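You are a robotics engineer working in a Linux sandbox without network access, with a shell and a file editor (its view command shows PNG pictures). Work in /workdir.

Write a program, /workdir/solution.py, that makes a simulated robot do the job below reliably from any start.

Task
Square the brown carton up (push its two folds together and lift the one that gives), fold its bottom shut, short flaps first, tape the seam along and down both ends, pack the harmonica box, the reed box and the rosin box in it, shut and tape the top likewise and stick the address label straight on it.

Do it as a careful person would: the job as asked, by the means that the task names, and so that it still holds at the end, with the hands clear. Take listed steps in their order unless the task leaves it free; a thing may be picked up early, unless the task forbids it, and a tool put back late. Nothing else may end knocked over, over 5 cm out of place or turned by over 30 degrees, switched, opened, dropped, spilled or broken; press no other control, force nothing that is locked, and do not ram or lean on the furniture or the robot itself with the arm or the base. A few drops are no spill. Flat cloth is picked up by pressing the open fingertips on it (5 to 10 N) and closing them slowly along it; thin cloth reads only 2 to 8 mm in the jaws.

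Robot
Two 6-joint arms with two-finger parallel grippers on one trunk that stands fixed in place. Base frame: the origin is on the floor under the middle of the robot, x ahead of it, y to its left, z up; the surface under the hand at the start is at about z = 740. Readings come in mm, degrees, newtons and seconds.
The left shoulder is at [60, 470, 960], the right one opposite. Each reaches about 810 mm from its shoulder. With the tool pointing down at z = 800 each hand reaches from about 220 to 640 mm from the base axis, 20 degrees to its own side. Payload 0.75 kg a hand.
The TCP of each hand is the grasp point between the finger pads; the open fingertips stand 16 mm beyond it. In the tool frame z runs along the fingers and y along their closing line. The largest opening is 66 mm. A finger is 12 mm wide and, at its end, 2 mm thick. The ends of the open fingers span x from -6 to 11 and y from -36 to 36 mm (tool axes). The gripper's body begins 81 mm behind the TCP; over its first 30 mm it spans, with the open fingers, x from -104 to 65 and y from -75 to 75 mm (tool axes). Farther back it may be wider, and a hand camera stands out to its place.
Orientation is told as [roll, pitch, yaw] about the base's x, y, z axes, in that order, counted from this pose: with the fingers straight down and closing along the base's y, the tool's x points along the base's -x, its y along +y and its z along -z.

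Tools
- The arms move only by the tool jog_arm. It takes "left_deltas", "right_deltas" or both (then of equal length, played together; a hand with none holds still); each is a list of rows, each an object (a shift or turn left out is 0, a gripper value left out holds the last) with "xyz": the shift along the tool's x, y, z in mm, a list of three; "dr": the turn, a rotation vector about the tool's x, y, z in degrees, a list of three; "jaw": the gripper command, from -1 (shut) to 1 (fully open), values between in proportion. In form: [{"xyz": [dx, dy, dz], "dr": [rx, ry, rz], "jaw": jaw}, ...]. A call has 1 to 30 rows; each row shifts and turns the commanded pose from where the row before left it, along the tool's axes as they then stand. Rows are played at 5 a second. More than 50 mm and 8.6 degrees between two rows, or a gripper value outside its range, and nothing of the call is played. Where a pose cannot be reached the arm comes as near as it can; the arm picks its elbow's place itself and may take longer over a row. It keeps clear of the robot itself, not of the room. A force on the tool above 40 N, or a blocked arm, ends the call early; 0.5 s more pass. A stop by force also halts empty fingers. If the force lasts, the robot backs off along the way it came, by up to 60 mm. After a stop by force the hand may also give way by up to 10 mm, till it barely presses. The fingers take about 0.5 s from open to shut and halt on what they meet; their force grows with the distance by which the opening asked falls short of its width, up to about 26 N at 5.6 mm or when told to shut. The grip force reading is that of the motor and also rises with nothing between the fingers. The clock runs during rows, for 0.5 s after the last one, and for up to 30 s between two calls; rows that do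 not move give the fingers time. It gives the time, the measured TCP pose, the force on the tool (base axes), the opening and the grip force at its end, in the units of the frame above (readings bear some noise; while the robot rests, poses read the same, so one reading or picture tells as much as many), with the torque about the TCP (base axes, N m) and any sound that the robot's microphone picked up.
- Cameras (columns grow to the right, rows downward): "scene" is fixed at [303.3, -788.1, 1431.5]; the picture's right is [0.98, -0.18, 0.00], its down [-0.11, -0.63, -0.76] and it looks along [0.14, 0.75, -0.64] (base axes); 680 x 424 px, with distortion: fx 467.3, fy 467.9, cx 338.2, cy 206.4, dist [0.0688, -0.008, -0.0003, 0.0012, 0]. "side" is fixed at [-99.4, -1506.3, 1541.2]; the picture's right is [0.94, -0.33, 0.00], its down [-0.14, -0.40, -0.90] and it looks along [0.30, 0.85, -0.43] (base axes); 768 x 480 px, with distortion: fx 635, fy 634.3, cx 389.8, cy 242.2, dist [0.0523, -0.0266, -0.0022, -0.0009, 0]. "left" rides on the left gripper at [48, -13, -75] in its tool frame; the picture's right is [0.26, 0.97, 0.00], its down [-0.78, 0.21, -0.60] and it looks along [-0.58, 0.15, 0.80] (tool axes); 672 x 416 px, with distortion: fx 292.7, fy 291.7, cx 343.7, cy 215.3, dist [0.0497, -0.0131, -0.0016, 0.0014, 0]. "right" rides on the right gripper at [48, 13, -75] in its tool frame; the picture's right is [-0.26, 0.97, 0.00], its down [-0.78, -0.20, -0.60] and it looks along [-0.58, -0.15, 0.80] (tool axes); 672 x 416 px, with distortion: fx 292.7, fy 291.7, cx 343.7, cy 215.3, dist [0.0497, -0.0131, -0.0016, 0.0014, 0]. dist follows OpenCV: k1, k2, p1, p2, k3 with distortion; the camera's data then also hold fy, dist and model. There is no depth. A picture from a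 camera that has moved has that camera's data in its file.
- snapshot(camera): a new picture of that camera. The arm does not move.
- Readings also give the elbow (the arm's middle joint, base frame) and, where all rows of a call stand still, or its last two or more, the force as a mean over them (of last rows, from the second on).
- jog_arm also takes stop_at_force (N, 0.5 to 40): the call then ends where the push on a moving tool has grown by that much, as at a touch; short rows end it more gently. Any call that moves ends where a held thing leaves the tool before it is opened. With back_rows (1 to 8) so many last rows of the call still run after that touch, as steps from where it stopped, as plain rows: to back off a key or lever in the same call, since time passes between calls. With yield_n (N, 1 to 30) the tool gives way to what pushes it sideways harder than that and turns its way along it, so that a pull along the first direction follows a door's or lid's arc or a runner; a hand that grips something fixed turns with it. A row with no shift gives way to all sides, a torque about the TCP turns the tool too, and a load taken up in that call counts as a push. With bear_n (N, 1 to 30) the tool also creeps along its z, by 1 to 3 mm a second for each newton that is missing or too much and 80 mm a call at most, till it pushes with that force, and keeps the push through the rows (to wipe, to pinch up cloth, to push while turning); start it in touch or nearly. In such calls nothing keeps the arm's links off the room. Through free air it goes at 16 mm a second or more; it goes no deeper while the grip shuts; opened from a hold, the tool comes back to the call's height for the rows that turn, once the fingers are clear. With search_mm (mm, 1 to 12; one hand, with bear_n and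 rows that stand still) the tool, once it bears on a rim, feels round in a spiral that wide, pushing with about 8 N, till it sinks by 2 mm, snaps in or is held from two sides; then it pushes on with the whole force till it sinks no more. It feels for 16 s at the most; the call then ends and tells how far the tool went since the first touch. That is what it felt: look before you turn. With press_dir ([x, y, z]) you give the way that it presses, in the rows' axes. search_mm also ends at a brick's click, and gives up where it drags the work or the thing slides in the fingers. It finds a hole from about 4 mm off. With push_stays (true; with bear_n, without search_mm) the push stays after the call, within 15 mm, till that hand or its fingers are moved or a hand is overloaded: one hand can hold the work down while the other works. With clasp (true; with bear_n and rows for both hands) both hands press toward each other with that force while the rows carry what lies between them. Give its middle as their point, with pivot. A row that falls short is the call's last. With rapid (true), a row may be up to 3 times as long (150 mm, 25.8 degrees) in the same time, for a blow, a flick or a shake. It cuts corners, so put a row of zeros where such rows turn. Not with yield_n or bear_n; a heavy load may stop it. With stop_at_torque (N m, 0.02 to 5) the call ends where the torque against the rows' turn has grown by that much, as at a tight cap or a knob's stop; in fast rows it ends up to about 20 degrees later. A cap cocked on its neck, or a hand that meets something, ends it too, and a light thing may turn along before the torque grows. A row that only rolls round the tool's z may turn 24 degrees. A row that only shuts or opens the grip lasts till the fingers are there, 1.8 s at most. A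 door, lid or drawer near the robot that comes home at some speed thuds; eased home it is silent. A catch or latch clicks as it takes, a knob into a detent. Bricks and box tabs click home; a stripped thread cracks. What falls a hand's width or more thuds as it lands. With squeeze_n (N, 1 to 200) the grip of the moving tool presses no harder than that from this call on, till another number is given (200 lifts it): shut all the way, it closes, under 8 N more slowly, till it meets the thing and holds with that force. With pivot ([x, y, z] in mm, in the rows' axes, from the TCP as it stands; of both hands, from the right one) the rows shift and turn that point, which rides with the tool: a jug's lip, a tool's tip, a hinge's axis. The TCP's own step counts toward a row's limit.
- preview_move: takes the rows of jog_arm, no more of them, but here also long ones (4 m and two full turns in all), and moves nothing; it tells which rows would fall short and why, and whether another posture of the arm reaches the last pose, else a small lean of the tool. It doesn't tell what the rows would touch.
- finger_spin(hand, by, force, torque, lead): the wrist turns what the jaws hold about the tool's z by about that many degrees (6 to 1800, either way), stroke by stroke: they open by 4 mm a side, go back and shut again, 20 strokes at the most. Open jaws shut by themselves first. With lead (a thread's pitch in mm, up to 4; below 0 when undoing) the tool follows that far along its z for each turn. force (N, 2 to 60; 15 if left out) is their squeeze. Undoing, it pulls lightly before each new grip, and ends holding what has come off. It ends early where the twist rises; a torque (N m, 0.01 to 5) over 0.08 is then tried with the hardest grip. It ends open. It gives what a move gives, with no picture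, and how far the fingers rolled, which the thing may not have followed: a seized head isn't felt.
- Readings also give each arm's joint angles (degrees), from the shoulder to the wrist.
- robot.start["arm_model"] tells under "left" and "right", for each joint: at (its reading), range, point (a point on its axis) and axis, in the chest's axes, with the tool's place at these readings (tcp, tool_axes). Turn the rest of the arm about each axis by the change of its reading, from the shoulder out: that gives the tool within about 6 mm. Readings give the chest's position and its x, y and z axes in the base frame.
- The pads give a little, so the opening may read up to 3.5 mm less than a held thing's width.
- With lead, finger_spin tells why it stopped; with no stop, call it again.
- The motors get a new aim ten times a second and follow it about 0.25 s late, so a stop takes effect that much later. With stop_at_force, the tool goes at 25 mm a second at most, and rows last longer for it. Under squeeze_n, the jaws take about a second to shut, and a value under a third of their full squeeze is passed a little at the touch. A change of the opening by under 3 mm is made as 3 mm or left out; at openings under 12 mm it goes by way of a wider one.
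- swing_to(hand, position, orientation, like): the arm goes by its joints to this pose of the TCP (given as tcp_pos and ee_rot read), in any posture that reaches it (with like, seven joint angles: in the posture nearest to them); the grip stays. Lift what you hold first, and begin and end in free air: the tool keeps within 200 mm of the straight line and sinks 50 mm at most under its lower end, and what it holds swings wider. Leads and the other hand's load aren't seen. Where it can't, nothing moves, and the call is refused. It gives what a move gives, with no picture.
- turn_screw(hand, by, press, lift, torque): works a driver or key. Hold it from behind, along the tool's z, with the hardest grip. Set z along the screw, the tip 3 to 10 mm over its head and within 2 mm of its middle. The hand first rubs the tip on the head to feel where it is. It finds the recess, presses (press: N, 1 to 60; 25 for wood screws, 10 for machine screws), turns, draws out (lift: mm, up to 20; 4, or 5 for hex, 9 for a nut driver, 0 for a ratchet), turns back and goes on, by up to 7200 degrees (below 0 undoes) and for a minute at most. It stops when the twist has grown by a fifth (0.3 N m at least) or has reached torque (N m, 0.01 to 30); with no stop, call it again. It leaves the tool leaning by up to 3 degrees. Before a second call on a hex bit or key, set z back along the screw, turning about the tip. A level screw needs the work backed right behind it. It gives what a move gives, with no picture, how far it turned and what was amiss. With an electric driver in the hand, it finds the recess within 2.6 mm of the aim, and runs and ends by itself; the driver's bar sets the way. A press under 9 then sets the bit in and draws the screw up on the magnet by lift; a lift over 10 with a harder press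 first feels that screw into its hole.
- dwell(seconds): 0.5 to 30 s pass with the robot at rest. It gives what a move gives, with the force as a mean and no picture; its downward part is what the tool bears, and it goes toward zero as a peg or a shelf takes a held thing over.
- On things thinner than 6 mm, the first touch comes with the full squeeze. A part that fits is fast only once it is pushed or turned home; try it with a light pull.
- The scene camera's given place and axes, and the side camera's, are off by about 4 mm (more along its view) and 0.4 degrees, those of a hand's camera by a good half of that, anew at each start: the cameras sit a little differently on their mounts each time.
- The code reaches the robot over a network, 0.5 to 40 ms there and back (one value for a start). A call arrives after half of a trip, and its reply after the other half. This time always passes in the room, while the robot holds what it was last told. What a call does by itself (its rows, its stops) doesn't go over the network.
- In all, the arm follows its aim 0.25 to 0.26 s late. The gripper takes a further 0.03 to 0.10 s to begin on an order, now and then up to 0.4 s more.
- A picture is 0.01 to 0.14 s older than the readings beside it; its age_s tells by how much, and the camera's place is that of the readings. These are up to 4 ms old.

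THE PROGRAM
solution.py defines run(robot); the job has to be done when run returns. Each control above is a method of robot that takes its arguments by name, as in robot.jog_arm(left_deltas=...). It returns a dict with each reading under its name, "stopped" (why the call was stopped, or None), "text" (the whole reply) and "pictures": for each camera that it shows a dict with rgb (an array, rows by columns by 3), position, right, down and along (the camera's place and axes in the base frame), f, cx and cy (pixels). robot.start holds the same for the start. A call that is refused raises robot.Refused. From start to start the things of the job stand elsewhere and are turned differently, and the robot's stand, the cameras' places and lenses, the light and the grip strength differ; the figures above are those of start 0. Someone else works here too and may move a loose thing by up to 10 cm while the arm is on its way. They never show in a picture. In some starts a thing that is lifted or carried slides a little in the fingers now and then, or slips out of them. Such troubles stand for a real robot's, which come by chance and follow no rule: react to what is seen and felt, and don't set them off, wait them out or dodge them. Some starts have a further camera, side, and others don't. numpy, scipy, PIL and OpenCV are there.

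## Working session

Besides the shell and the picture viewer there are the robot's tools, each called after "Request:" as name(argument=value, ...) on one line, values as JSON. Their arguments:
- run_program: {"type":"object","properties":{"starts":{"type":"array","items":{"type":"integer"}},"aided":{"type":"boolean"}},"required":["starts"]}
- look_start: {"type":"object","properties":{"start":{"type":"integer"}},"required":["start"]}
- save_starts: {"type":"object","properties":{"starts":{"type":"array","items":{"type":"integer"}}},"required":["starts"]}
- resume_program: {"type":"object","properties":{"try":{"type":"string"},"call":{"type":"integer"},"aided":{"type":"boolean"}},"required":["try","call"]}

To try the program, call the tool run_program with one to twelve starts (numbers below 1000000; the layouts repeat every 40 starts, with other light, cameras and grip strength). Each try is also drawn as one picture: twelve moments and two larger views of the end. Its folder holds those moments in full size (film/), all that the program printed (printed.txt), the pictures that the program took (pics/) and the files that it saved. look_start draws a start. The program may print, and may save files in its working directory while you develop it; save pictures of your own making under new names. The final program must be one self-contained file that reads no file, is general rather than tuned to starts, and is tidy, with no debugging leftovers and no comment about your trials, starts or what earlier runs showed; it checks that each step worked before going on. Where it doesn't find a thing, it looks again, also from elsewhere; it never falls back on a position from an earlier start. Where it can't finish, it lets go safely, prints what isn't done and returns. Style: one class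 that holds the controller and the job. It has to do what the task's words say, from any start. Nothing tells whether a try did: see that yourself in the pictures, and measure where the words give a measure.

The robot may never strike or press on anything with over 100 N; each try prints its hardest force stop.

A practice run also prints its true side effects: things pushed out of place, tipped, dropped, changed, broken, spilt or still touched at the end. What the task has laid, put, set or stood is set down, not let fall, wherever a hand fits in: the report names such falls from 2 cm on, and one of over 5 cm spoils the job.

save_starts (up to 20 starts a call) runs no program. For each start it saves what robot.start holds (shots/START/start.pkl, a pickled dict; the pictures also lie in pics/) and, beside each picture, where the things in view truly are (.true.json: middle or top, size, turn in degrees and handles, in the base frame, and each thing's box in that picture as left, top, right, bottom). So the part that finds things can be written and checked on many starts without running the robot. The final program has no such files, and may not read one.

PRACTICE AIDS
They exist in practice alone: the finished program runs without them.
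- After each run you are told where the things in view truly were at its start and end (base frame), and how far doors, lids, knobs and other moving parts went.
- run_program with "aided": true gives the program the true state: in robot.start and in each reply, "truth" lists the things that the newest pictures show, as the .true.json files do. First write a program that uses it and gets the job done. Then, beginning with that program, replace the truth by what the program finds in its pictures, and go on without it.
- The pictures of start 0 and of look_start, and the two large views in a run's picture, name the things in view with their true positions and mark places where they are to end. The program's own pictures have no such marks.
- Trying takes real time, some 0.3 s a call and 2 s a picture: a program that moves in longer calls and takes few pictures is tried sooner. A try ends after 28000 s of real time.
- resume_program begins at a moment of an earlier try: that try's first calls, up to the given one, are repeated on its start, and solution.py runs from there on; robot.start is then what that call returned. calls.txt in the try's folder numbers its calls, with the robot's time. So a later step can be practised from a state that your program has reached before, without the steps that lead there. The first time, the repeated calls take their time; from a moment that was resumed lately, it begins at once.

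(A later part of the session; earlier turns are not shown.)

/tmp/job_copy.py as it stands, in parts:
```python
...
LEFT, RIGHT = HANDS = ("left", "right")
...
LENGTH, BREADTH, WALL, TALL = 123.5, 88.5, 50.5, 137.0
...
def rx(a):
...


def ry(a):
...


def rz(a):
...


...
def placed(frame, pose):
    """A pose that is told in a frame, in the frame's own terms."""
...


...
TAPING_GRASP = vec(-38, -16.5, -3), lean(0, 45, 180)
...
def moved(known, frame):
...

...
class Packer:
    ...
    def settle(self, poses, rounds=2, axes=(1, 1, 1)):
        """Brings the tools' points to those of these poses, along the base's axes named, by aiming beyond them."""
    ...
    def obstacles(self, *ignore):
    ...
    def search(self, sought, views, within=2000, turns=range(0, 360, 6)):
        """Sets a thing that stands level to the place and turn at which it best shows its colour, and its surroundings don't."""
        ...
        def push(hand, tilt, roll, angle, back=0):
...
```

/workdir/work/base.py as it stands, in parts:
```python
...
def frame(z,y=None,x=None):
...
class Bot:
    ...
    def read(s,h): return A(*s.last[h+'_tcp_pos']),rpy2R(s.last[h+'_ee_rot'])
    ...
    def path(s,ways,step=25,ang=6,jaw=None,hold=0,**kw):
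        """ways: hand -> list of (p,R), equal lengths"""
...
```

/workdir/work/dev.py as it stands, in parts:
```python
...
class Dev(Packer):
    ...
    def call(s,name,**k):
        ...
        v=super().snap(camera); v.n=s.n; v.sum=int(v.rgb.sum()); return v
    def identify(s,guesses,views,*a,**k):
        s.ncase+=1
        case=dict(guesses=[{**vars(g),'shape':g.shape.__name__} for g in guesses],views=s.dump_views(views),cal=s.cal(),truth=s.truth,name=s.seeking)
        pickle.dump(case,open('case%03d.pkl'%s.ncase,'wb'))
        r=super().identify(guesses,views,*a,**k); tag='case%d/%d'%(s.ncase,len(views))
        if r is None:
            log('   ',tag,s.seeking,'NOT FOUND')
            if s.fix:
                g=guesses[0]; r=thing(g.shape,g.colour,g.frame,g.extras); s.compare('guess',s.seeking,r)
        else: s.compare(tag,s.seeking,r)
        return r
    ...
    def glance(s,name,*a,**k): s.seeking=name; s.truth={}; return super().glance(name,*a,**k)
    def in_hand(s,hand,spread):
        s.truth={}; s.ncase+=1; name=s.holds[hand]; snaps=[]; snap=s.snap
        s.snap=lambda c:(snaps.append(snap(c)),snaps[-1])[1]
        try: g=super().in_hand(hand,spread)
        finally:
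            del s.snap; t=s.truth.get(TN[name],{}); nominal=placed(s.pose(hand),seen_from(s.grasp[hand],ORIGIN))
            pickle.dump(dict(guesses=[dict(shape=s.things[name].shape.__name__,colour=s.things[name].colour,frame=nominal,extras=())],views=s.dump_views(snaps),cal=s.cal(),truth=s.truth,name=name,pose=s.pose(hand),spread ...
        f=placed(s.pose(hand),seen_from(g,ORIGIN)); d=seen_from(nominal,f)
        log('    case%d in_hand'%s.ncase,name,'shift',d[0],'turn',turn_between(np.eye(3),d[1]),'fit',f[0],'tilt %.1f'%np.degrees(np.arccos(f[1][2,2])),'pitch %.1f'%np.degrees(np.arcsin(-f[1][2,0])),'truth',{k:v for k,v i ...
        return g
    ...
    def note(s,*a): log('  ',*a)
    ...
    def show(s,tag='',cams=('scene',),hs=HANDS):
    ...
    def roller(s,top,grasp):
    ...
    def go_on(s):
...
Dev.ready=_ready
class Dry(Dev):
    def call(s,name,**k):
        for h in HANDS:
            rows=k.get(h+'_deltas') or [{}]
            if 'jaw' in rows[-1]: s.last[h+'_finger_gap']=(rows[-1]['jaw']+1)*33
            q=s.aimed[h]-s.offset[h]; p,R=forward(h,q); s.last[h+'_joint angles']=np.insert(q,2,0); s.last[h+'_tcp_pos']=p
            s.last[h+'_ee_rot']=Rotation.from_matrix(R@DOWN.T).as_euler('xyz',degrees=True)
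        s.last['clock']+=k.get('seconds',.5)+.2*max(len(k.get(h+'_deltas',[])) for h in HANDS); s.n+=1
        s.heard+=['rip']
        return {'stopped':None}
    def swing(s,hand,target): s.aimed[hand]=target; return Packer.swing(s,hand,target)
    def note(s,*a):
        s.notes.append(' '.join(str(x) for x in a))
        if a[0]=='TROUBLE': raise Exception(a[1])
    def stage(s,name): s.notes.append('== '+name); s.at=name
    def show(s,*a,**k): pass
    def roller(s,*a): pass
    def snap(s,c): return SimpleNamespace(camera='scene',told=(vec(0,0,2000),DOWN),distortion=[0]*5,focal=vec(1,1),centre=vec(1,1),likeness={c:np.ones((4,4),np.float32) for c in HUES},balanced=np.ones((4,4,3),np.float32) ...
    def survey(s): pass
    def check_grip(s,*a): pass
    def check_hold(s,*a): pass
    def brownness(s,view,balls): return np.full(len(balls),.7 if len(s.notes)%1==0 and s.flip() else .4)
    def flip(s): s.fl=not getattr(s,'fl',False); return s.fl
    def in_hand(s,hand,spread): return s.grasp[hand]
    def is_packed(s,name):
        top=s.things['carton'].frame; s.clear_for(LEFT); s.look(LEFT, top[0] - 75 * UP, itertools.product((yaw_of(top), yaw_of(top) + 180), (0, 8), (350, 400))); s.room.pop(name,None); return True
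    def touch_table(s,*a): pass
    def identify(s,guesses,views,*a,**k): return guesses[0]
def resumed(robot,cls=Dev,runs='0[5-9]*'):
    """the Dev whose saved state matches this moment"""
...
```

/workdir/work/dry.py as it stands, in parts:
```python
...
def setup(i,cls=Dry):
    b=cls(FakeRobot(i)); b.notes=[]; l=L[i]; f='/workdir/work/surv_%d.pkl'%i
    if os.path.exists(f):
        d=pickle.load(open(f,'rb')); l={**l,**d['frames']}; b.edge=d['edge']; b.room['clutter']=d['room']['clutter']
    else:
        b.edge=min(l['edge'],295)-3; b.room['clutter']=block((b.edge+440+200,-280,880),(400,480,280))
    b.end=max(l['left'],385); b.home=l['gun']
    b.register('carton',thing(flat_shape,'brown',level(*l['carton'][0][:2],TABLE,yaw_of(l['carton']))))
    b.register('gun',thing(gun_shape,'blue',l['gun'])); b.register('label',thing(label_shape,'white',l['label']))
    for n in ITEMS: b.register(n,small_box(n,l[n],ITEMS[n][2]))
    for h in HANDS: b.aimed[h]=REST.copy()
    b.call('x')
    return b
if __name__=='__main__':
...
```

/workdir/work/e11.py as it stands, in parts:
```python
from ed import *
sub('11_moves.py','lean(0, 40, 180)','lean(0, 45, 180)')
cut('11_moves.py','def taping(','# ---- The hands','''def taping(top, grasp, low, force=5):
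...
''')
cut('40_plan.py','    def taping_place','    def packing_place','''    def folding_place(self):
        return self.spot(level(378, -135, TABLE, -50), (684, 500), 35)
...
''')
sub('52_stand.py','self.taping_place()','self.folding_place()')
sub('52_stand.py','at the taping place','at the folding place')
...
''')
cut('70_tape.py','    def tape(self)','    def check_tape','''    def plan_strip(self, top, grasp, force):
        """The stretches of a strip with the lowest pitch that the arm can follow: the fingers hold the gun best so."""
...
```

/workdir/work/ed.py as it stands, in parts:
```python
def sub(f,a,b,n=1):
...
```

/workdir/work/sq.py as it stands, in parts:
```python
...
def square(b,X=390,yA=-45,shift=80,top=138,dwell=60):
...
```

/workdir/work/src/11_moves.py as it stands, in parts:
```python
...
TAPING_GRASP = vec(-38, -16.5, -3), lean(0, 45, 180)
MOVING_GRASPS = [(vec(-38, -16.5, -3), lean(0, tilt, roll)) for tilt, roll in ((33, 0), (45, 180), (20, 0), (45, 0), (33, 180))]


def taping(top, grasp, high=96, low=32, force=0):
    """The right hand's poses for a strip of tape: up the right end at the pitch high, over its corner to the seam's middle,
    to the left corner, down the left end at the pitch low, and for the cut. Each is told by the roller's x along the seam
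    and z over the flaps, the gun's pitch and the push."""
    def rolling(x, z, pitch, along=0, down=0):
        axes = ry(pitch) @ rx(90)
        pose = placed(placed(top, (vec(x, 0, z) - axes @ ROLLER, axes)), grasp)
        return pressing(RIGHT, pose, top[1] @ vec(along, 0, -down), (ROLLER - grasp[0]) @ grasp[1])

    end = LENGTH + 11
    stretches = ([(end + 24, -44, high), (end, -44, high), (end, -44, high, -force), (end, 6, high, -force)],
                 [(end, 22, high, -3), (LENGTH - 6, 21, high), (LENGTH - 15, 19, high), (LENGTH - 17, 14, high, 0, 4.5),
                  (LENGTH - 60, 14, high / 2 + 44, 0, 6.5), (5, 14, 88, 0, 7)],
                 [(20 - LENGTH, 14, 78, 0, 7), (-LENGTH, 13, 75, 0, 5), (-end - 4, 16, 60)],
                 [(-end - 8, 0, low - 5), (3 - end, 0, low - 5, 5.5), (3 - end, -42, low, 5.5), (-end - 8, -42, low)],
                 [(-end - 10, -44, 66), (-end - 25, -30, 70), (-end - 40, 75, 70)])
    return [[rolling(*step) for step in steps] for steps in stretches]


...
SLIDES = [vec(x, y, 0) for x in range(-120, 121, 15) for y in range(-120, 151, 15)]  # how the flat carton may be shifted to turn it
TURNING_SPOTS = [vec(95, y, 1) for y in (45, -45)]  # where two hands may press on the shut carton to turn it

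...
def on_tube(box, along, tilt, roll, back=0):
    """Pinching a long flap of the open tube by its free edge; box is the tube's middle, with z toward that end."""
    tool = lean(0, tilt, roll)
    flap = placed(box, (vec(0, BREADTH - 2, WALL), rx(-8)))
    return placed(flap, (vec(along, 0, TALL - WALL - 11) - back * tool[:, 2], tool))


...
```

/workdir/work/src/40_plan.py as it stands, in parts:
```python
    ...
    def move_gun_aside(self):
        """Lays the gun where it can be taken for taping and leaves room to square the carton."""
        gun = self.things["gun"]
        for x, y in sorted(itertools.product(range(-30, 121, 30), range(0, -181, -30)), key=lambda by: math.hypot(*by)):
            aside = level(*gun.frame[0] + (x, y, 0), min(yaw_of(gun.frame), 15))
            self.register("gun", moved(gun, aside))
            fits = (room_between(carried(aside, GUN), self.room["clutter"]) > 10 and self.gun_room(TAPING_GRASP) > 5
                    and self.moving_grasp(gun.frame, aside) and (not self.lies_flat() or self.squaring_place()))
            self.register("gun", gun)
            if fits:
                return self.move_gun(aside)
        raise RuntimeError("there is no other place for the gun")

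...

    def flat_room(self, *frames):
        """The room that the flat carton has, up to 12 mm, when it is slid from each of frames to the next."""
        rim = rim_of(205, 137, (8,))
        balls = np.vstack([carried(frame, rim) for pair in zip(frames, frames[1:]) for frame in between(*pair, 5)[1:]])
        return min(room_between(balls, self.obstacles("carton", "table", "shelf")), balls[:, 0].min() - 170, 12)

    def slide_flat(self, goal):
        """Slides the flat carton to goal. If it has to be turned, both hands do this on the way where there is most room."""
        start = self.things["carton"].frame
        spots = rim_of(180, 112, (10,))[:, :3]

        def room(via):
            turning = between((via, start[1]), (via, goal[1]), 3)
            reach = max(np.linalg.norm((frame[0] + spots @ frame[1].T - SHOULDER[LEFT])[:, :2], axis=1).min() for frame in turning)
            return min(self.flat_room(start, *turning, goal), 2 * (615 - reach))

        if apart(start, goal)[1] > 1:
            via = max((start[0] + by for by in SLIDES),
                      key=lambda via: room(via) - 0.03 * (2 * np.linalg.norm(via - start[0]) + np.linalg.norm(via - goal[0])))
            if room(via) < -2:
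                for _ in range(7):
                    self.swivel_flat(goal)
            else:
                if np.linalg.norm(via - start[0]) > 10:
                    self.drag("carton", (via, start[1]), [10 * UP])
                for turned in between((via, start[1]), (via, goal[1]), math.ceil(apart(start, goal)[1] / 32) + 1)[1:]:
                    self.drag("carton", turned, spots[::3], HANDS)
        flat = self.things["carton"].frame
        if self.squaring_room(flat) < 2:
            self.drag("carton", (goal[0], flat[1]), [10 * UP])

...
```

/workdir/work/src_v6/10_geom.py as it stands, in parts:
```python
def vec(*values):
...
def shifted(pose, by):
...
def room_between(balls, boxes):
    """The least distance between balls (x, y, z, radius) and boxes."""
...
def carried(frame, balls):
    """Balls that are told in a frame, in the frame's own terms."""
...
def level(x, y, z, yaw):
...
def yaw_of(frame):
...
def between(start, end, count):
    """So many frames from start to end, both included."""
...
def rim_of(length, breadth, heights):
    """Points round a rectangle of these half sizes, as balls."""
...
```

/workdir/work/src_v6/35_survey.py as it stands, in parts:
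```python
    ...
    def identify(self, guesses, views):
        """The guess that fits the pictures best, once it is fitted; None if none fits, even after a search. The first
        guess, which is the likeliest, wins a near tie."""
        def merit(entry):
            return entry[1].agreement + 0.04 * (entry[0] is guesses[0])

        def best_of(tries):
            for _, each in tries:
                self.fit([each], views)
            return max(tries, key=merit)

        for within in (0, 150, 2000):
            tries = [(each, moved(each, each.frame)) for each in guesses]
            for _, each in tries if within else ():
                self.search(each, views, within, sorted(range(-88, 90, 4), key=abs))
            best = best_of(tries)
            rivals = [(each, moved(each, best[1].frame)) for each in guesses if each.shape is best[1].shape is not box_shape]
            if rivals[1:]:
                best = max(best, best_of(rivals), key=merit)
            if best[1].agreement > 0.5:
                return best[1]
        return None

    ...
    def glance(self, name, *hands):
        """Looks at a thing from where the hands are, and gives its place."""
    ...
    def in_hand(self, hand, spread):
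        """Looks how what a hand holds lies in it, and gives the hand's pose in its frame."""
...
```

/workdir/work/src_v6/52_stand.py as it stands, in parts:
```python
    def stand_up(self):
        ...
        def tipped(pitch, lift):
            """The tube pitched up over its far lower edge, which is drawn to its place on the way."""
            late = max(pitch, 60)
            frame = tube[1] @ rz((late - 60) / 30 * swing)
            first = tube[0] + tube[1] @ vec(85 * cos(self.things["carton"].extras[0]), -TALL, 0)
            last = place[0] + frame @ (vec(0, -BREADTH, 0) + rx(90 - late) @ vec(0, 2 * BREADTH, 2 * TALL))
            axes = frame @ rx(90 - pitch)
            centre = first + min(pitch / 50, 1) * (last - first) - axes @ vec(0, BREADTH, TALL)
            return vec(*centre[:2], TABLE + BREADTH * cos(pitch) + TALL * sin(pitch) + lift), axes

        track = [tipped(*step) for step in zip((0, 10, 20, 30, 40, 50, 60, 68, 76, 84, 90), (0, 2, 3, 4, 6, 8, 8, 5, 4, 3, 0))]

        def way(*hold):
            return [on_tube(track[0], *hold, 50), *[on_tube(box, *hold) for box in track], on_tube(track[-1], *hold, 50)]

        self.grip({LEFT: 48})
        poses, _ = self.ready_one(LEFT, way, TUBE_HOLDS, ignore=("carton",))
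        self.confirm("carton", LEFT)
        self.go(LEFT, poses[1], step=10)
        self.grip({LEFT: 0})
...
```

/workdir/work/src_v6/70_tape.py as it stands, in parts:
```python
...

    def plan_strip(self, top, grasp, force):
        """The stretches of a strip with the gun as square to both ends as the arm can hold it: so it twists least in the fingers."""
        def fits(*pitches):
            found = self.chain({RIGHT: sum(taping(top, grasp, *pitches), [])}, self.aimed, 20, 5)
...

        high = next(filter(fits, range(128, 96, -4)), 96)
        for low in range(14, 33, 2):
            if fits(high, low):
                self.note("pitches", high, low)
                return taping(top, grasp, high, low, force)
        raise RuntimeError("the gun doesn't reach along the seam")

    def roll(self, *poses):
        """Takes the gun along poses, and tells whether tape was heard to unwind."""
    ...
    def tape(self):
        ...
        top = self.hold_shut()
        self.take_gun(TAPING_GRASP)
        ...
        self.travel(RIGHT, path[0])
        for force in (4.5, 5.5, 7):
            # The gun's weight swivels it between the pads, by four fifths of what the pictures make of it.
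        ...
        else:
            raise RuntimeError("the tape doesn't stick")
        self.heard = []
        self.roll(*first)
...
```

View /workdir/work/c1.png

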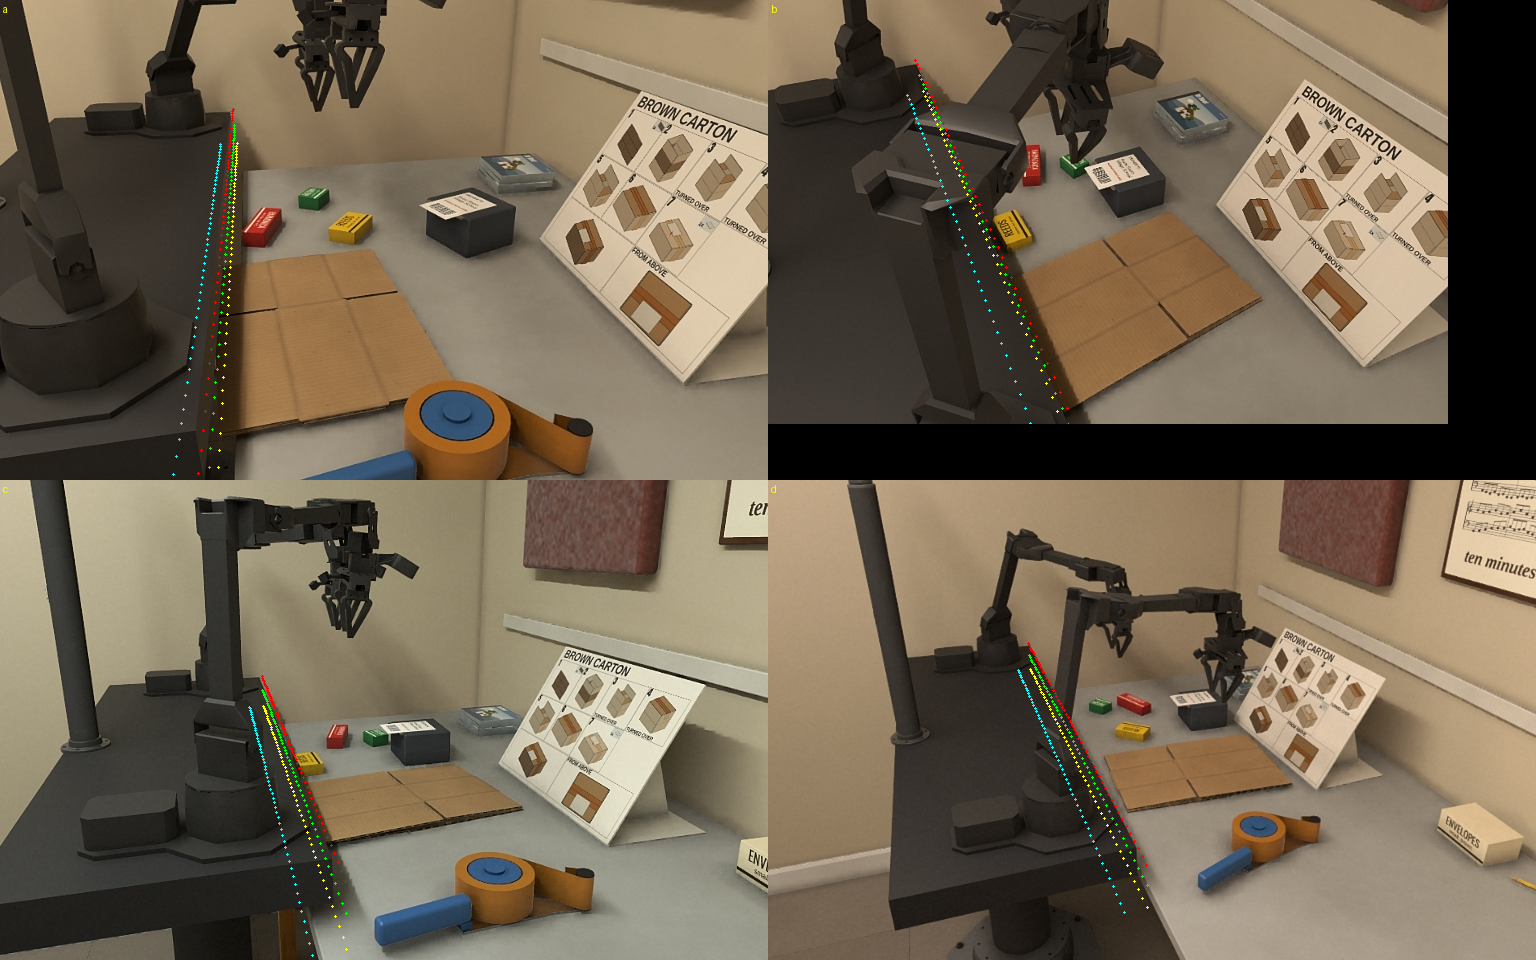

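```bash
cd /workdir/work; cp -r src src_v7; cat > /tmp/e.py <<'E'
import sys; sys.path.insert(0,'/workdir/work')
from ed import *
sub('11_moves.py','def taping(top, grasp, high=96, low=32, force=0):','def taping(top, grasp, high=96, low=32, force=0, dabbing=False):')
sub('11_moves.py','''    and z over the flaps, the gun's pitch and the push."""''','''    and z over the flaps, the gun's pitch and the push. Dabbing up the end twists the gun less in a weak grip than rolling."""''')
sub('11_moves.py','''    stretches = ([(end + 24, -44, high), (end, -44, high), (end, -44, high, -force), (end, 6, high, -force)],
''','''    dabs = [step for z in (-36, -23, -10, 2) for step in ((end + 5, z + 2, high), (end, z, high, -force, 3))] + [(end + 5, 4, high)]
    stretches = ([(end + 24, -44, high), *(dabs if dabbing else [(end, -44, high), (end, -44, high, -force), (end, 6, high, -force)])],
''')
sub('70_tape.py','def plan_strip(self, top, grasp, force):','def plan_strip(self, top, grasp, force, dabbing):')
sub('70_tape.py','return taping(top, grasp, high, low, force)','return taping(top, grasp, high, low, force, dabbing)')
sub('70_tape.py','high = next(filter(fits, range(128, 96, -4)), 96)','high = next(filter(fits, range(124 if dabbing else 128, 96, -4)), 96)')
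cut('70_tape.py','        for force in (4.5, 5.5, 7):','        else:\n            raise RuntimeError("the tape doesn','''        for force, dabbing, rips in ((4.5, False, 2), (4.5, True, 2), (5.5, False, 2), (5.2, True, 1)):
            # The gun's weight swivels it between the pads, by four fifths of what the pictures make of it.
            grasp = between(self.grasp[RIGHT], self.in_hand(RIGHT, (5, 1, 5, 1, 6, 1)), 6)[4]
            top = self.glance("carton")
            up, first, second, down, cut = self.plan_strip(top, grasp, force, dabbing)
            self.go(RIGHT, up[0])
            self.settle({RIGHT: up[0]})
            self.heard = []
            for poses in [[pose] for pose in up[1:]] if dabbing else [up[1:]]:
                self.roll(*poses)
            if " ".join(self.heard).split("snap")[-1].count("rip") >= rips:
                self.show("on"); self.roller(top, grasp)
                break
            self.note("NO RIP")
            self.go(RIGHT, shifted(up[-1], 30 * top[1][:, 0]), up[0], step=8)
''')
sub('11_moves.py','TURNING_SPOTS = [vec(95, y, 1) for y in (45, -45)]','TURNING_SPOTS = [vec(95, 45, 1), vec(95, -45, 1), vec(108, -60, 1)]')
cut('40_plan.py','    def flat_room','    def slide_flat','''    def flat_room(self, *frames):
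        """The room that the flat carton has, up to 20 mm, when it is slid from each of frames to the next."""
        frames = [frame for pair in zip(frames, frames[1:]) for frame in between(*pair, 5)[1:]]
        balls = np.vstack([carried(frame, rim_of(205, 137, (8,))) for frame in frames])
        return min(room_between(balls, self.obstacles("carton", "table", "shelf")), balls[:, 0].min() - 90,
                   min(frame[0][0] for frame in frames) - self.edge - 70, 20)

''')
sub('35_survey.py','''                self.search(each, views, within, sorted(range(-88, 90, 4), key=abs))''','''                self.search(each, views, within, sorted(range(-180, 180, 4), key=abs)[:90 if each.shape is gun_shape else 45])''')
sub('11_moves.py','((33, 0), (45, 180), (20, 0), (45, 0), (33, 180))]','((33, 0), (45, 180), (20, 0), (45, 0), (33, 180), (0, 0), (0, 180))]')
sub('40_plan.py','aside = level(*gun.frame[0] + (x, y, 0), min(yaw_of(gun.frame), 15))','aside = level(*self.home[0] + (x, y, 0), min(yaw_of(self.home), 15))')
E
python3 /tmp/e.py; grep -n "def between" -A8 src/10_geom.py; grep -n "def rim_of" -A8 src/10_geom.py; grep -n "def lean" -A6 src/10_geom.py;  grep -n "def pressing" -A10 src/10_geom.py; cat src/80_label.py
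```

```text
212:def between(start, end, count):
213-    """So many frames from start to end, both included."""
214-    return [(start[0] + share * (end[0] - start[0]), start[1] @ turn(share * turn_between(start[1], end[1])))
215-            for share in np.linspace(0, 1, count)]
216-
217-
218-def apart(a, b):
219-    """How far two frames are from each other on the table, and by how much they are turned."""
220-    return vec(np.linalg.norm((a[0] - b[0])[:2]), abs(wrap(yaw_of(a) - yaw_of(b))))
227:def rim_of(length, breadth, heights):
228-    """Points round a rectangle of these half sizes, as balls."""
229-    xs, ys = (np.linspace(-half, half, int(half / 14) + 2) for half in (length, breadth))
230-    return np.vstack([lattice(xs, ys[[0, -1]], heights, 0), lattice(xs[[0, -1]], ys, heights, 0)])
231-
232-
233-# The gripper as balls (x, y, z, radius) in the tool frame.
234-GRIPPER = np.vstack([
235-    lattice((-16, 16), np.linspace(-72, 72, 7), (-77, -96)), lattice((-113, -88, -64), (-20, 20), (-97, -134)),
48:def lean(azimuth, tilt, roll=0):
49-    """Tool axes that point down, leaned by tilt toward azimuth and rolled about the fingers."""
50-    return rz(azimuth) @ ry(-tilt) @ DOWN @ rz(roll)
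51-
52-
53-def tip_at(point, axes):
54-    """The pose that puts the shut fingertips over a point, their lowest corner at its height."""
73:def pressing(hand, pose, force, point=(0, 0, 16)):
74-    """The pose to aim at so that the soft arm, held at this pose, pushes with this force at a point of the tool."""
75-    for q in inverse(hand, pose):
76-        return forward(hand, q + give(hand, q, force, point))
77-    return pose
78-
79-
80-def shifted(pose, by):
81-    return pose[0] + by, pose[1]
82-
83-

    # ---- The label

    def label_sides(self, hand):
        """The long flaps on which the other hand can hold the label down when this one lays it there."""
        top = self.things["carton"].frame
        return [(side,) for side in (1, -1) if any(self.rate(OTHER[hand], pinning(label_place(top, hand, side), *hold), ("carton",))[0] > 5
                                                   for hold in PINNING_HOLDS)]

    def label_holds(self, *azimuths):
        """A hand, and the ways in which it can pinch the label at one of azimuths, peel it off and lay it on the carton."""
        label, top = self.things["label"].frame, self.things["carton"].frame
        for azimuth, hand in itertools.product(azimuths, HANDS):
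            holds = [(pinch, tilt) for roll in (90, -90) for pinch in [(-46, 0, azimuth, roll)] for tilt in (65, 55)
                     if self.best_score(hand, lambda: peeling(label, pinch, tilt), ignore=("label",), gap=22) > 1
                     and self.best_score(hand, lambda side: laying(label_place(top, hand, side), pinch), self.label_sides(hand), ignore=("carton",)) > 3]
            if holds:
                return hand, holds
        return None

    def clear_feeder(self):
        """Drags the shut carton to where it leaves a hand room in front of the feeder, if there is such a place."""
        carton = self.things["carton"]

        def serves(frame):
            self.register("carton", moved(carton, frame))
            holds = self.label_holds(0)
            self.register("carton", carton)
            return holds

        shifts = sorted(itertools.product(range(-60, 121, 20), range(-160, 261, 20)), key=lambda by: math.hypot(*by))
        for about, by in itertools.product((0, -40), shifts):
            goal = placed(shifted(carton.frame, (*by, 0)), level(0, 0, 0, about))
            rim = np.vstack([carried(frame, rim_of(LENGTH, BREADTH, (-50,))) for frame in between(carton.frame, goal, 5)[1:]])
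            toward = unit(self.things["label"].frame[0] - goal[0])
            if (rim[:, 0].min() > max(self.edge - 45, 190) and room_between(rim, self.obstacles("carton", "table")) > 6
                    and all(serves(shifted(goal, off * toward)) for off in (8, -4))):
                if about:
                    return self.drag("carton", goal, TURNING_SPOTS, HANDS)
                if self.drag_alone("carton", goal, [UP]):
                    return

    def take_label(self):
        """Pinches the end of the label that overhangs the feeder, and peels it off."""
        label = self.locate("label").frame
        if not self.label_holds(0):
            self.clear_feeder()
        hand, holds = self.label_holds(0, -15, 15, -30, 30) or (LEFT, [])
        self.clear_for(hand)
        self.grip({hand: 22})
        poses, (pinch, _) = self.ready_one(hand, lambda *hold: peeling(label, *hold), holds, ignore=("label",))
        self.confirm("label", hand)
        self.go(hand, poses[1], step=8)
        self.settle({hand: poses[1]})
        self.nudge(hand, poses[2][0] - poses[1][0], step=6)
        self.show("at label", (hand,))
        self.grip({hand: 0}, squeeze_n=200)
        self.go(hand, *poses[3:], step=6)
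        self.holds[hand], self.grasp[hand] = "label", on_label(ORIGIN, pinch, 90)
        self.show("peeled", (hand, "scene"))

    def stick_label(self, hand):
        """Lays the label lengthwise on a long flap, and holds it there with the other hand while this one lets go."""
        top, pinch, helper = self.things["carton"].frame, pinch_of(self.grasp[hand]), OTHER[hand]
        self.nudge(hand, (top[0][2] + 130 - self.goal(hand)[0][2]) * UP)
        _, (side,) = self.ready_one(hand, lambda side: laying(label_place(top, hand, side), pinch), self.label_sides(hand), ignore=("carton",))
        azimuth = yaw_of(label_place(top, helper, side))
        self.look(helper, self.pose(hand)[0] + 60 * self.pose(hand)[1][:, 2],
                  itertools.product((azimuth, azimuth + 45 * SIDE[hand]), (35, 48), (300, 380)))
        pinch = pinch_of(self.in_hand(hand, (6, 6, 8, 4, 10, 10)))
        self.note("pinch", vec(*pinch))
        place = label_place(self.confirm("carton"), hand, side)
        poses = laying(place, pinch)
        self.go(hand, poses[1])
        self.settle({hand: poses[1]})
        self.show("over", ("left", "scene", "right"))
        self.nudge(hand, poses[2][0] - poses[1][0], step=5)
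        self.holds[hand] = None
        self.done.add("lay the label on")
        self.grip({helper: 0})
        (above, on), _ = self.ready_one(helper, lambda *hold: pinning(place, *hold), PINNING_HOLDS, ignore=("carton",))
        self.go(helper, on, pressing(helper, on, -6 * UP), step=6)
        self.show("pressed", ("left", "scene"))
        self.grip({hand: 10})
        self.go(hand, *poses[3:5], step=4)
        self.go(hand, poses[5])
        self.go(helper, above)
        self.show("let go", ("left", "scene"))

    def press_label(self):
        """Finds the label on the carton, and dabs it down from its middle outward with the nearer hand's open fingers."""
        top = self.things["carton"].frame
        label = self.locate("label on top", *[thing(label_shape, "white", placed(top, level(0, y, 3, 0))) for y in (LABEL_PLACE, -LABEL_PLACE)]).frame
        del self.room["label on top"]
        self.note("LABEL", seen_from(top, label)[0], yaw_of(seen_from(top, label)))
        hand = LEFT if label[0][1] > 0 else RIGHT

        def dab(hold, x, height=0, force=0):
            return pressing(hand, placed(label, tip_at((x, 0, height), lean(*hold))), -force * UP)

        self.clear_for(hand)
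        self.grip({hand: 44})
        _, hold = self.ready_one(hand, lambda *hold: [dab(hold, 0, 50), dab(hold, -50), dab(hold, 50)],
                                 itertools.product((0, 180), (0, 15, 30), (0, 180)), ignore=("carton",))
        for gap, xs in ((44, (0, -17, -34, -50, 17, 34, 50)), (6, (42, 8, -25, -46))):
            self.grip({hand: gap})
            for x in xs:
                self.go(hand, dab(hold, x, 14), step=12)
                self.go(hand, dab(hold, x), dab(hold, x, force=5), dab(hold, x), dab(hold, x, 14), step=6)
        self.go(hand, dab(hold, x, 60))
        self.show("dabbed", ("left", "scene"))
```

```bash
cd /workdir/work; python3 - <<'E'
s=open('dev.py').read()
s=s.replace("""    def in_hand(s,hand,spread): return s.grasp[hand]
""","""    def in_hand(s,hand,spread):
        if NOISE and s.holds[hand]=='gun':
            g=s.grasp[hand]; return g[0],ry(-s.rng.uniform(0,10))@g[1]
        return s.grasp[hand]
    def locate(s,*a,**k):
        s.shake=NOISE; r=Dev.locate(s,*a,**k); s.shake=0; return r
""")
s=s.replace("""    def identify(s,guesses,views,*a,**k): return guesses[0]
""","""    def identify(s,guesses,views,*a,**k):
        g=guesses[0]
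        if getattr(s,'shake',0) and s.seeking=='carton':
            return moved(g,(g.frame[0]+vec(*s.rng.normal(0,4,2),0),rz(s.rng.normal(0,1.6))@g.frame[1]))
        return g
""")
s=s.replace("class Dry(Dev):","NOISE=int(os.environ.get('NOISE',0))\nclass Dry(Dev):")
open('dev.py','w').write(s)
s=open('dry.py').read()
s=s.replace("    b.call('x')\n","""    b.rng=np.random.default_rng([NOISE,i])
    if NOISE: b.edge+=6*b.rng.integers(-1,2)
    b.call('x')
""")
open('dry.py','w').write(s)
E
python3 - <<'E'
import sys; sys.path.insert(0,'/workdir/work'); import os; os.chdir('/tmp')
from dev import *
g=TAPING_GRASP; print(g[1][:,2], (ry(-8)@g[1])[:,2])
E
(NOISE=1 ./dryall > /tmp/dn1.txt 2>&1 &) ; cat > /workdir/solution.py <<'E'
import sys; sys.path.insert(0,'/workdir/work')
from dev import *
class X(Dev):
    def go(s,hand,*poses,**k):
        if len(poses)<8: return Dev.go(s,hand,*poses,**k)
        for p in poses:
            Dev.go(s,hand,p,**k); s.show('step',('scene','side'),(LEFT,))
def run(robot):
    b=resumed(robot,X); b.stop_at='fold the'; b.go_on()
E
```

```text
[ 0.7  0.  -0.7] [ 0.8  0.  -0.6]
```

Request:
resume_program(try="068_start14", call=235, aided=true)

```text
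start 14: the program ran to its end; ended at 506 s after 51 calls; force stops 0; side effects: none; picture: runs/072_start14/film.png
truly, at the start (base frame, mm): brown carton middle [300.0, -222.0, 742.0], turned -86.0 degrees; harmonica box middle [241.0, 19.0, 755.0], turned -108.0 degrees; brown carton inside top [256.0, -225.0, 828.0], turned -86.0 degrees; reed box middle [401.0, -13.0, 753.0], turned 57.0 degrees; rosin box middle [348.0, 146.0, 754.0], turned 59.0 degrees; address label middle [581.0, -91.0, 815.0], turned -68.0 degrees; brown carton left top flap middle [387.0, -181.0, 749.0], turned to 0.0 degrees (shut 90.0, open 0.0); brown carton left wall middle [298.0, -187.0, 749.0], turned to 2.0 degrees (shut 90.0, open 0.0); brown carton back top flap middle [406.0, -385.0, 752.0], turned to 0.0 degrees (shut 90.0, open 0.0); brown carton back wall middle [312.0, -391.0, 752.0], turned to 178.0 degrees (shut 90.0, open 0.0); brown carton front top flap middle [394.0, -215.0, 742.0], turned to 0.0 degrees (shut 90.0, open 0.0); brown carton right top flap middle [404.0, -420.0, 745.0], turned to -0.0 degrees (shut 90.0, open 0.0); label feeder middle [605.0, -81.0, 777.0], turned -68.0 degrees; brown carton right wall middle [314.0, -427.0, 745.0], turned to 2.0 degrees (shut 90.0, open 0.0); brown carton left bottom flap middle [208.0, -193.0, 749.0], turned to 0.0 degrees (shut 90.0, open 0.0); brown carton back bottom flap middle [218.0, -398.0, 752.0], turned to 0.0 degrees (shut 90.0, open 0.0)
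truly, at the end (base frame, mm): brown carton middle [284.0, -182.0, 876.0], turned -51.0 degrees; harmonica box middle [413.0, 309.0, 755.0], turned -179.0 degrees; brown carton inside top [351.0, -127.0, 921.0], turned -51.0 degrees; reed box middle [288.0, 310.0, 753.0], turned 0.0 degrees; rosin box middle [520.0, 283.0, 754.0], turned -179.0 degrees; address label middle [581.0, -91.0, 815.0], turned -68.0 degrees; brown carton left bottom flap middle [277.0, -36.0, 966.0], turned to -0.0 degrees (shut 90.0, open 0.0); brown carton front bottom flap middle [284.0, -182.0, 970.0], turned to 0.1 degrees (shut 90.0, open 0.0); brown carton left wall middle [277.0, -36.0, 876.0], turned to 87.4 degrees (shut 90.0, open 0.0); brown carton back bottom flap middle [424.0, -78.0, 970.0], turned to -1.3 degrees (shut 90.0, open 0.0); brown carton right bottom flap middle [430.0, -225.0, 966.0], turned to 0.0 degrees (shut 90.0, open 0.0); brown carton left top flap middle [277.0, -36.0, 787.0], turned to 0.0 degrees (shut 90.0, open 0.0); brown carton back wall middle [423.0, -78.0, 876.0], turned to 92.6 degrees (shut 90.0, open 0.0); brown carton right wall middle [430.0, -225.0, 876.0], turned to 87.4 degrees (shut 90.0, open 0.0); brown carton front top flap middle [285.0, -182.0, 783.0], turned to 1.2 degrees (shut 90.0, open 0.0); brown carton back top flap middle [422.0, -79.0, 783.0], turned to 0.9 degrees (shut 90.0, open 0.0)
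truly, parts that move: brown carton left top flap turns from 90 (shut) to 0 (open) degrees: 0 at the start, 0 to 0 on the way, 0 at the end; brown carton left wall turns from 90 (shut) to 0 (open) degrees: 2 at the start, 2 to 135 on the way, 87.4 at the end; brown carton back top flap turns from 90 (shut) to 0 (open) degrees: 0 at the start, 0 to 0.9 on the way, 0.9 at the end; brown carton back wall turns from 90 (shut) to 0 (open) degrees: 178 at the start, 45 to 178 on the way, 92.6 at the end; brown carton front top flap turns from 90 (shut) to 0 (open) degrees: 0 at the start, 0 to 2.7 on the way, 1.2 at the end; brown carton right top flap turns from 90 (shut) to 0 (open) degrees: -0 at the start, -0 to -0 on the way, -0 at the end; brown carton right wall turns from 90 (shut) to 0 (open) degrees: 2 at the start, 2 to 135 on the way, 87.4 at the end; brown carton left bottom flap turns from 90 (shut) to 0 (open) degrees: 0 at the start, 0 to 0 on the way, -0 at the end
```

```bash
cd /workdir; work/sec 072 14 "stand the" 170; python3 work/pic.py 4 0.62 150,0,768,480 072:14:$(grep "^step" runs/072_start14/log.txt | sed 's/step #\([0-9]*\).*/\1/' | tail -8 | tr '\n' ',' | sed 's/,$//'):side
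```

```text
== s10 #235 t=468 20:35 stand the carton up
 case17/3 carton tube_s (377,-316,-86) [94.2] err [-1. 0.4 0.3] [-0.] a0.78 tilt 0 
pinched #244 L p[ 238 -166 928] e[-1 -1 2] F[-1 3 3] g2.6 R p[ 177 -322 1148] e[-2 -2 3] F[ 0 0 -2] g66 | [366, -230, 744] -85 2 bbf=-4 fbf=0 ftf=2 lw=93 rw=93
step #247 L p[ 253 -146 963] e[-1 0 -8] F[ 0 -11 -3] g2.6 | [356, -221, 762] -85 10 bbf=-6 fbf=0 ftf=2 lw=97 rw=97
step #250 L p[ 270 -127 1000] e[ 0 1 -7] F[ 1 -8 -3] g2.6 | [334, -206, 786] -85 21 bbf=-6 fbf=0 ftf=2 lw=97 rw=97
step #253 L p[ 286 -109 1029] e[ 1 0 -7] F[ 0 -3 -4] g2.6 | [311, -191, 809] -85 31 bbf=-5 fbf=0 ftf=2 lw=97 rw=97
step #256 L p[ 298 -91 1050] e[-1 0 -7] F[ 0 0 -4] g2.6 | [281, -174, 832] -85 43 bbf=-4 fbf=0 ftf=2 lw=96 rw=96
step #259 L p[ 312 -73 1060] e[-1 0 -8] F[ 0 0 -5] g2.6 | [250, -152, 852] -85 54 bbf=-3 fbf=0 ftf=2 lw=94 rw=94
step #262 L p[ 311 -72 1065] e[-1 0 -3] F[-5 10 -5] g2.6 | [211, -137, 870] -85 65 bbf=-2 fbf=0 ftf=1 lw=90 rw=90
step #265 L p[ 342 -73 1056] e[-2 1 -2] F[-5 11 -6] g2.6 | [232, -160, 877] -75 73 bbf=-2 fbf=0 ftf=1 lw=90 rw=90
step #268 L p[ 371 -62 1041] e[-1 1 -3] F[-8 12 -6] g2.6 | [256, -178, 881] -65 81 bbf=-2 fbf=0 ftf=1 lw=90 rw=90
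step #271 L p[ 391 -42 1016] e[-1 -1 -7] F[ 6 -9 0] g2.6 | [278, -184, 883] -55 90 bbf=-1 btf=0 fbf=0 ftf=1 lw=87 rw=87
step #274 L p[ 397 -23 1008] e[-3 -2 6] F[ 5 -7 6] g2.6 | [292, -190, 901] -48 97 bbf=-1 btf=0 fbf=0 ftf=1 lw=87 rw=87
free #277 L p[ 385 1 1040] e[-1 0 -5] F[ 6 -9 1] g39.6 R p[ 176 -322 1149] e[-2 -2 4] F[ 1 0 -1] g66 | [284, -182, 876] -51 90 bbf=-1 btf=0 fbf=0 ftf=1 lw=87 rw=87
 case18/4 carton upturn (351,-127,-51) [ 0.1 0. -1.3 -0. ] err [-0.7 -2.5 -0.2] [ 0. -0. -0. -0.] a0.55 tilt 90 
```

View /workdir/work/c1.png

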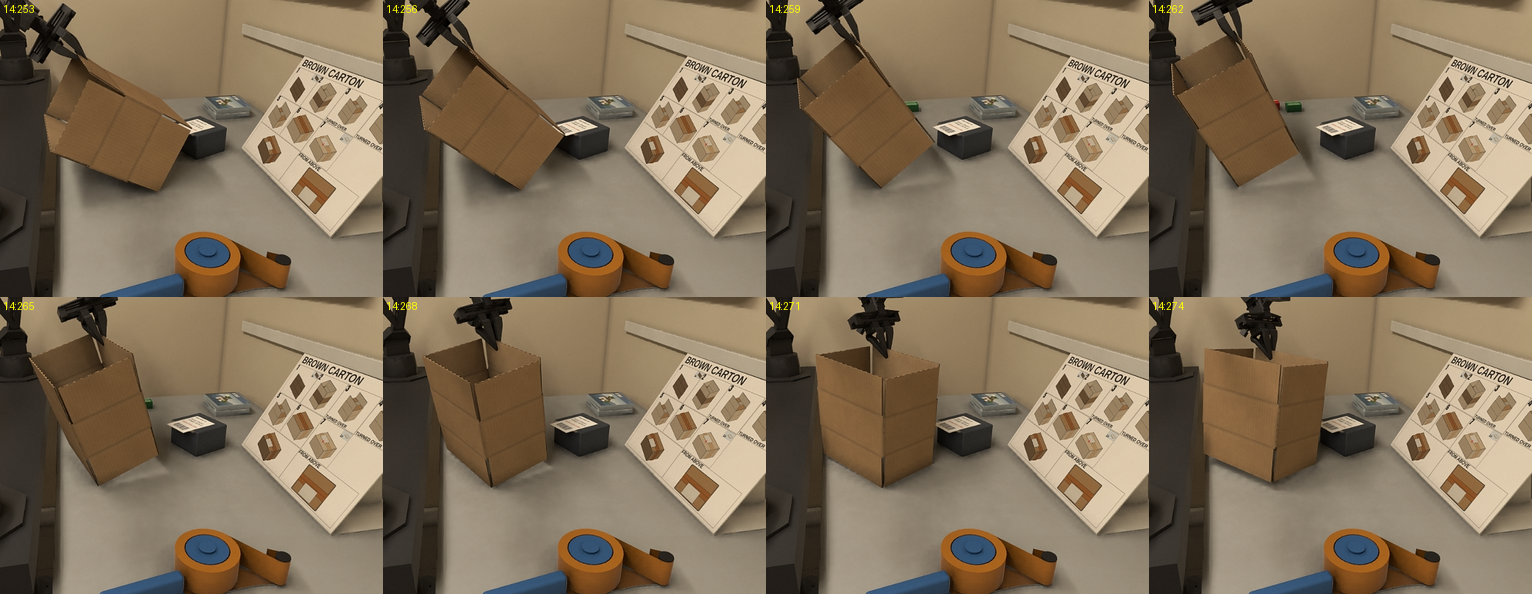

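```bash
cd /workdir/work; cat > /tmp/e.py <<'E'
import sys; sys.path.insert(0,'/workdir/work')
from ed import *
sub('11_moves.py','flap = placed(box, (vec(0, BREADTH - 2, WALL), rx(-8)))','flap = placed(box, (vec(0, BREADTH - 2, WALL), rx(-2)))')
sub('52_stand.py','''        track = [tipped(*step) for step in zip((0, 10, 20, 30, 40, 50, 60, 68, 76, 84, 90), (0, 2, 3, 4, 6, 8, 8, 5, 4, 3, 0))]
''','''        # It is turned in the air and set down straight: dragged over the table, it would be pulled out of square.
        track = [tipped(pitch, min(pitch / 5, 15)) for pitch in (0, 10, 20, 30, 40, 50, 60, 68, 76, 84, 90)] + [tipped(90, 2)]
''')
E
python3 /tmp/e.py; cat > /workdir/solution.py <<'E'
import sys; sys.path.insert(0,'/workdir/work')
from dev import *
class X(Dev):
    def go(s,hand,*poses,**k):
        if len(poses)<8: return Dev.go(s,hand,*poses,**k)
        for p in (poses[:4],poses[4:-1],poses[-1:]):
            Dev.go(s,hand,*p,**k); s.show('step',('scene','side'),(LEFT,))
def run(robot):
    b=resumed(robot,X); b.stop_at='fold the far'; b.go_on()
E
cat /tmp/dn1.txt
```

```text
2(2:128/14,124/14,128/22,124/22) 4(2:128/14,124/14,124/22,124/22) 6(2:128/14,124/14,124/22,124/22) 8(2:128/14,124/14,128/22,124/22) 10(2:128/14,124/14,128/22,124/22) 12(2:128/16,124/30,128/22,124/22) 14(2:128/14,124/14,128/22,124/22) 16(2:128/14,124/14,128/22,124/22) 18(2:128/14,124/14,124/22,124/22) 20(2:128/14,124/14,128/22,124/22) 22(2:128/14,124/22,124/22,124/22) 24(2:128/14,124/14,128/22,124/22) 26(2:128/14,124/14,124/22,124/22) 28(2:128/14,124/14,124/22,124/22) 30(1:128/14,124/14,128/22,124/22) 34(2:128/14,124/14,120/22,120/22) 36(2:128/14,124/14,128/22,124/22) 38(2:128/14,124/14,128/22,124/22) 1(2:128/14,124/14,124/22,124/22) 3(2:128/14,124/14,124/22,124/22) 5(2:128/14,124/14,124/22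,124/22) 7(2:128/14,124/18,128/22,124/22) 9(2:128/14,124/14,128/22,124/22) 11(2:128/14,124/14,124/22,124/22) 13(2:128/14,124/14,128/22,124/22) 15(2:128/14,124/14,124/22,124/22) 17(2:128/24,124/14,128/22,124/24) 19(2:128/14,124/14,128/22,124/22) 21(2:128/14,124/14,128/22,124/22) 23(2:128/14,124/14,120/22,120/22) 25(2:128/14,124/14,128/22,124/22) 27(2:128/14,124/14,124/22,124/22) 29(2:128/14,124/14,124/22,124/22) 31(2:128/14,124/14,124/22,124/22) 33(2:128/14,124/14,128/22,124/22) 35(2:128/14,124/14,120/22,120/22) 37(2:128/18,124/32,120/22,124/22) 39(2:128/14,124/14,124/22,124/22) 
0 FAIL at slide the flat carton clear: there is no room or reach for the next move t=98 calls 60 cpu 7 min score 20:
     WHY left (array([ 152.3, -112. ,   10. ]), 0, -90) ['q4 0..0 q5 71..87 q6 88..97 q3>29 q2<67 shelf 2 first 26']
     WHY left (array([ 152.3, -112. ,   10. ]), 0, 90) ['q4 0..0 q5 71..87 q6 -91..-82 q3>28 q2<67 shelf 4 first 26']
     WHY left (array([ 152.3, -112. ,   10. ]), 0, 0) ['q4 0..0 q5 72..88 q6 -1..7 q3>26 q2<68 shelf 2 first 21']
     WHY right (array([ 152.3, -112. ,   10. ]), 0, 0) ['q4 0..0 q5 38..58 q6 -28..-23 q3>89 q2<38 gun 49 first 57']
     WHY right (array([ 152.3, -112. ,   10. ]), 0, 90) ['q4 0..0 q5 38..58 q6 61..66 q3>89 q2<38 gun 63 first 57']
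     WHY right (array([ 152.3, -112. ,   10. ]), 0, -90) ['q4 0..0 q5 37..58 q6 -118..-113 q3>89 q2<38 gun 51 first 57']
32 FAIL at fold the short bottom flaps: there is no room or reach for the next move t=299 calls 113 cpu 6 min score 7:
     WHY left (42, 0) unreach [(11, 610)]
     WHY left (42, 180) unreach [(11, 607)]
     WHY left (30, 0) unreach [(11, 610)]
     WHY right (30, 0) ['q4 8..38 q5 68..109 q6 -118..-104 q3>49 q2<32 shelf 81 first 26']
     WHY right (30, 180) ['q4 8..38 q5 68..109 q6 61..74 q3>49 q2<33 clutter 77 first 26']
     WHY right (42, 0) ['q4 8..38 q5 68..114 q6 -118..-104 q3>47 q2<37 shelf 81 first 24']
```

Request:
resume_program(try="068_start14", call=235, aided=true)

```text
start 14: the program ran to its end; ended at 570 s after 55 calls; force stops 0; side effects: none; picture: runs/073_start14/film.png
truly, at the start (base frame, mm): brown carton middle [300.0, -222.0, 742.0], turned -86.0 degrees; harmonica box middle [241.0, 19.0, 755.0], turned -108.0 degrees; brown carton inside top [256.0, -225.0, 828.0], turned -86.0 degrees; reed box middle [401.0, -13.0, 753.0], turned 57.0 degrees; rosin box middle [348.0, 146.0, 754.0], turned 59.0 degrees; address label middle [581.0, -91.0, 815.0], turned -68.0 degrees; brown carton left top flap middle [387.0, -181.0, 749.0], turned to 0.0 degrees (shut 90.0, open 0.0); brown carton left wall middle [298.0, -187.0, 749.0], turned to 2.0 degrees (shut 90.0, open 0.0); brown carton back top flap middle [406.0, -385.0, 752.0], turned to 0.0 degrees (shut 90.0, open 0.0); brown carton back wall middle [312.0, -391.0, 752.0], turned to 178.0 degrees (shut 90.0, open 0.0); brown carton front top flap middle [394.0, -215.0, 742.0], turned to 0.0 degrees (shut 90.0, open 0.0); brown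 carton right top flap middle [404.0, -420.0, 745.0], turned to -0.0 degrees (shut 90.0, open 0.0); label feeder middle [605.0, -81.0, 777.0], turned -68.0 degrees; brown carton right wall middle [314.0, -427.0, 745.0], turned to 2.0 degrees (shut 90.0, open 0.0); brown carton left bottom flap middle [208.0, -193.0, 749.0], turned to 0.0 degrees (shut 90.0, open 0.0); brown carton back bottom flap middle [218.0, -398.0, 752.0], turned to 0.0 degrees (shut 90.0, open 0.0)
truly, at the end (base frame, mm): brown carton middle [309.0, -190.0, 876.0], turned -47.0 degrees; harmonica box middle [413.0, 309.0, 755.0], turned -179.0 degrees; brown carton inside top [372.0, -130.0, 921.0], turned -47.0 degrees; reed box middle [288.0, 310.0, 753.0], turned 0.0 degrees; address label middle [581.0, -91.0, 815.0], turned -68.0 degrees; brown carton front bottom flap middle [309.0, -189.0, 970.0], turned to 0.1 degrees (shut 90.0, open 0.0); brown carton back bottom flap middle [438.0, -72.0, 970.0], turned to -1.5 degrees (shut 90.0, open 0.0); brown carton left bottom flap middle [319.0, -74.0, 925.0], turned to 87.1 degrees (shut 90.0, open 0.0); brown carton left wall middle [290.0, -42.0, 876.0], turned to 89.0 degrees (shut 90.0, open 0.0); brown carton right bottom flap middle [428.0, -188.0, 923.0], turned to 89.9 degrees (shut 90.0, open 0.0); brown carton back wall middle [437.0, -72.0, 876.0], turned to 91.0 degrees (shut 90.0, open 0.0); brown carton right wall middle [457.0, -220.0, 876.0], turned to 89.0 degrees (shut 90.0, open 0.0); brown carton left top flap middle [290.0, -42.0, 787.0], turned to -0.0 degrees (shut 90.0, open 0.0); brown carton front top flap middle [309.0, -189.0, 783.0], turned to 0.0 degrees (shut 90.0, open 0.0); brown carton back top flap middle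 [437.0, -73.0, 783.0], turned to 1.3 degrees (shut 90.0, open 0.0)
truly, parts that move: brown carton left top flap turns from 90 (shut) to 0 (open) degrees: 0 at the start, 0 to 0 on the way, -0 at the end; brown carton left wall turns from 90 (shut) to 0 (open) degrees: 2 at the start, 2 to 94.2 on the way, 89 at the end; brown carton back top flap turns from 90 (shut) to 0 (open) degrees: 0 at the start, 0 to 1.3 on the way, 1.3 at the end; brown carton back wall turns from 90 (shut) to 0 (open) degrees: 178 at the start, 85.8 to 178 on the way, 91 at the end; brown carton front top flap turns from 90 (shut) to 0 (open) degrees: 0 at the start, 0 to 1.3 on the way, 0 at the end; brown carton right top flap turns from 90 (shut) to 0 (open) degrees: -0 at the start, -0 to -0 on the way, 0 at the end; brown carton right wall turns from 90 (shut) to 0 (open) degrees: 2 at the start, 2 to 94.2 on the way, 89 at the end; brown carton left bottom flap turns from 90 (shut) to 0 (open) degrees: 0 at the start, 0 to 148 on the way, 87.1 at the end
```

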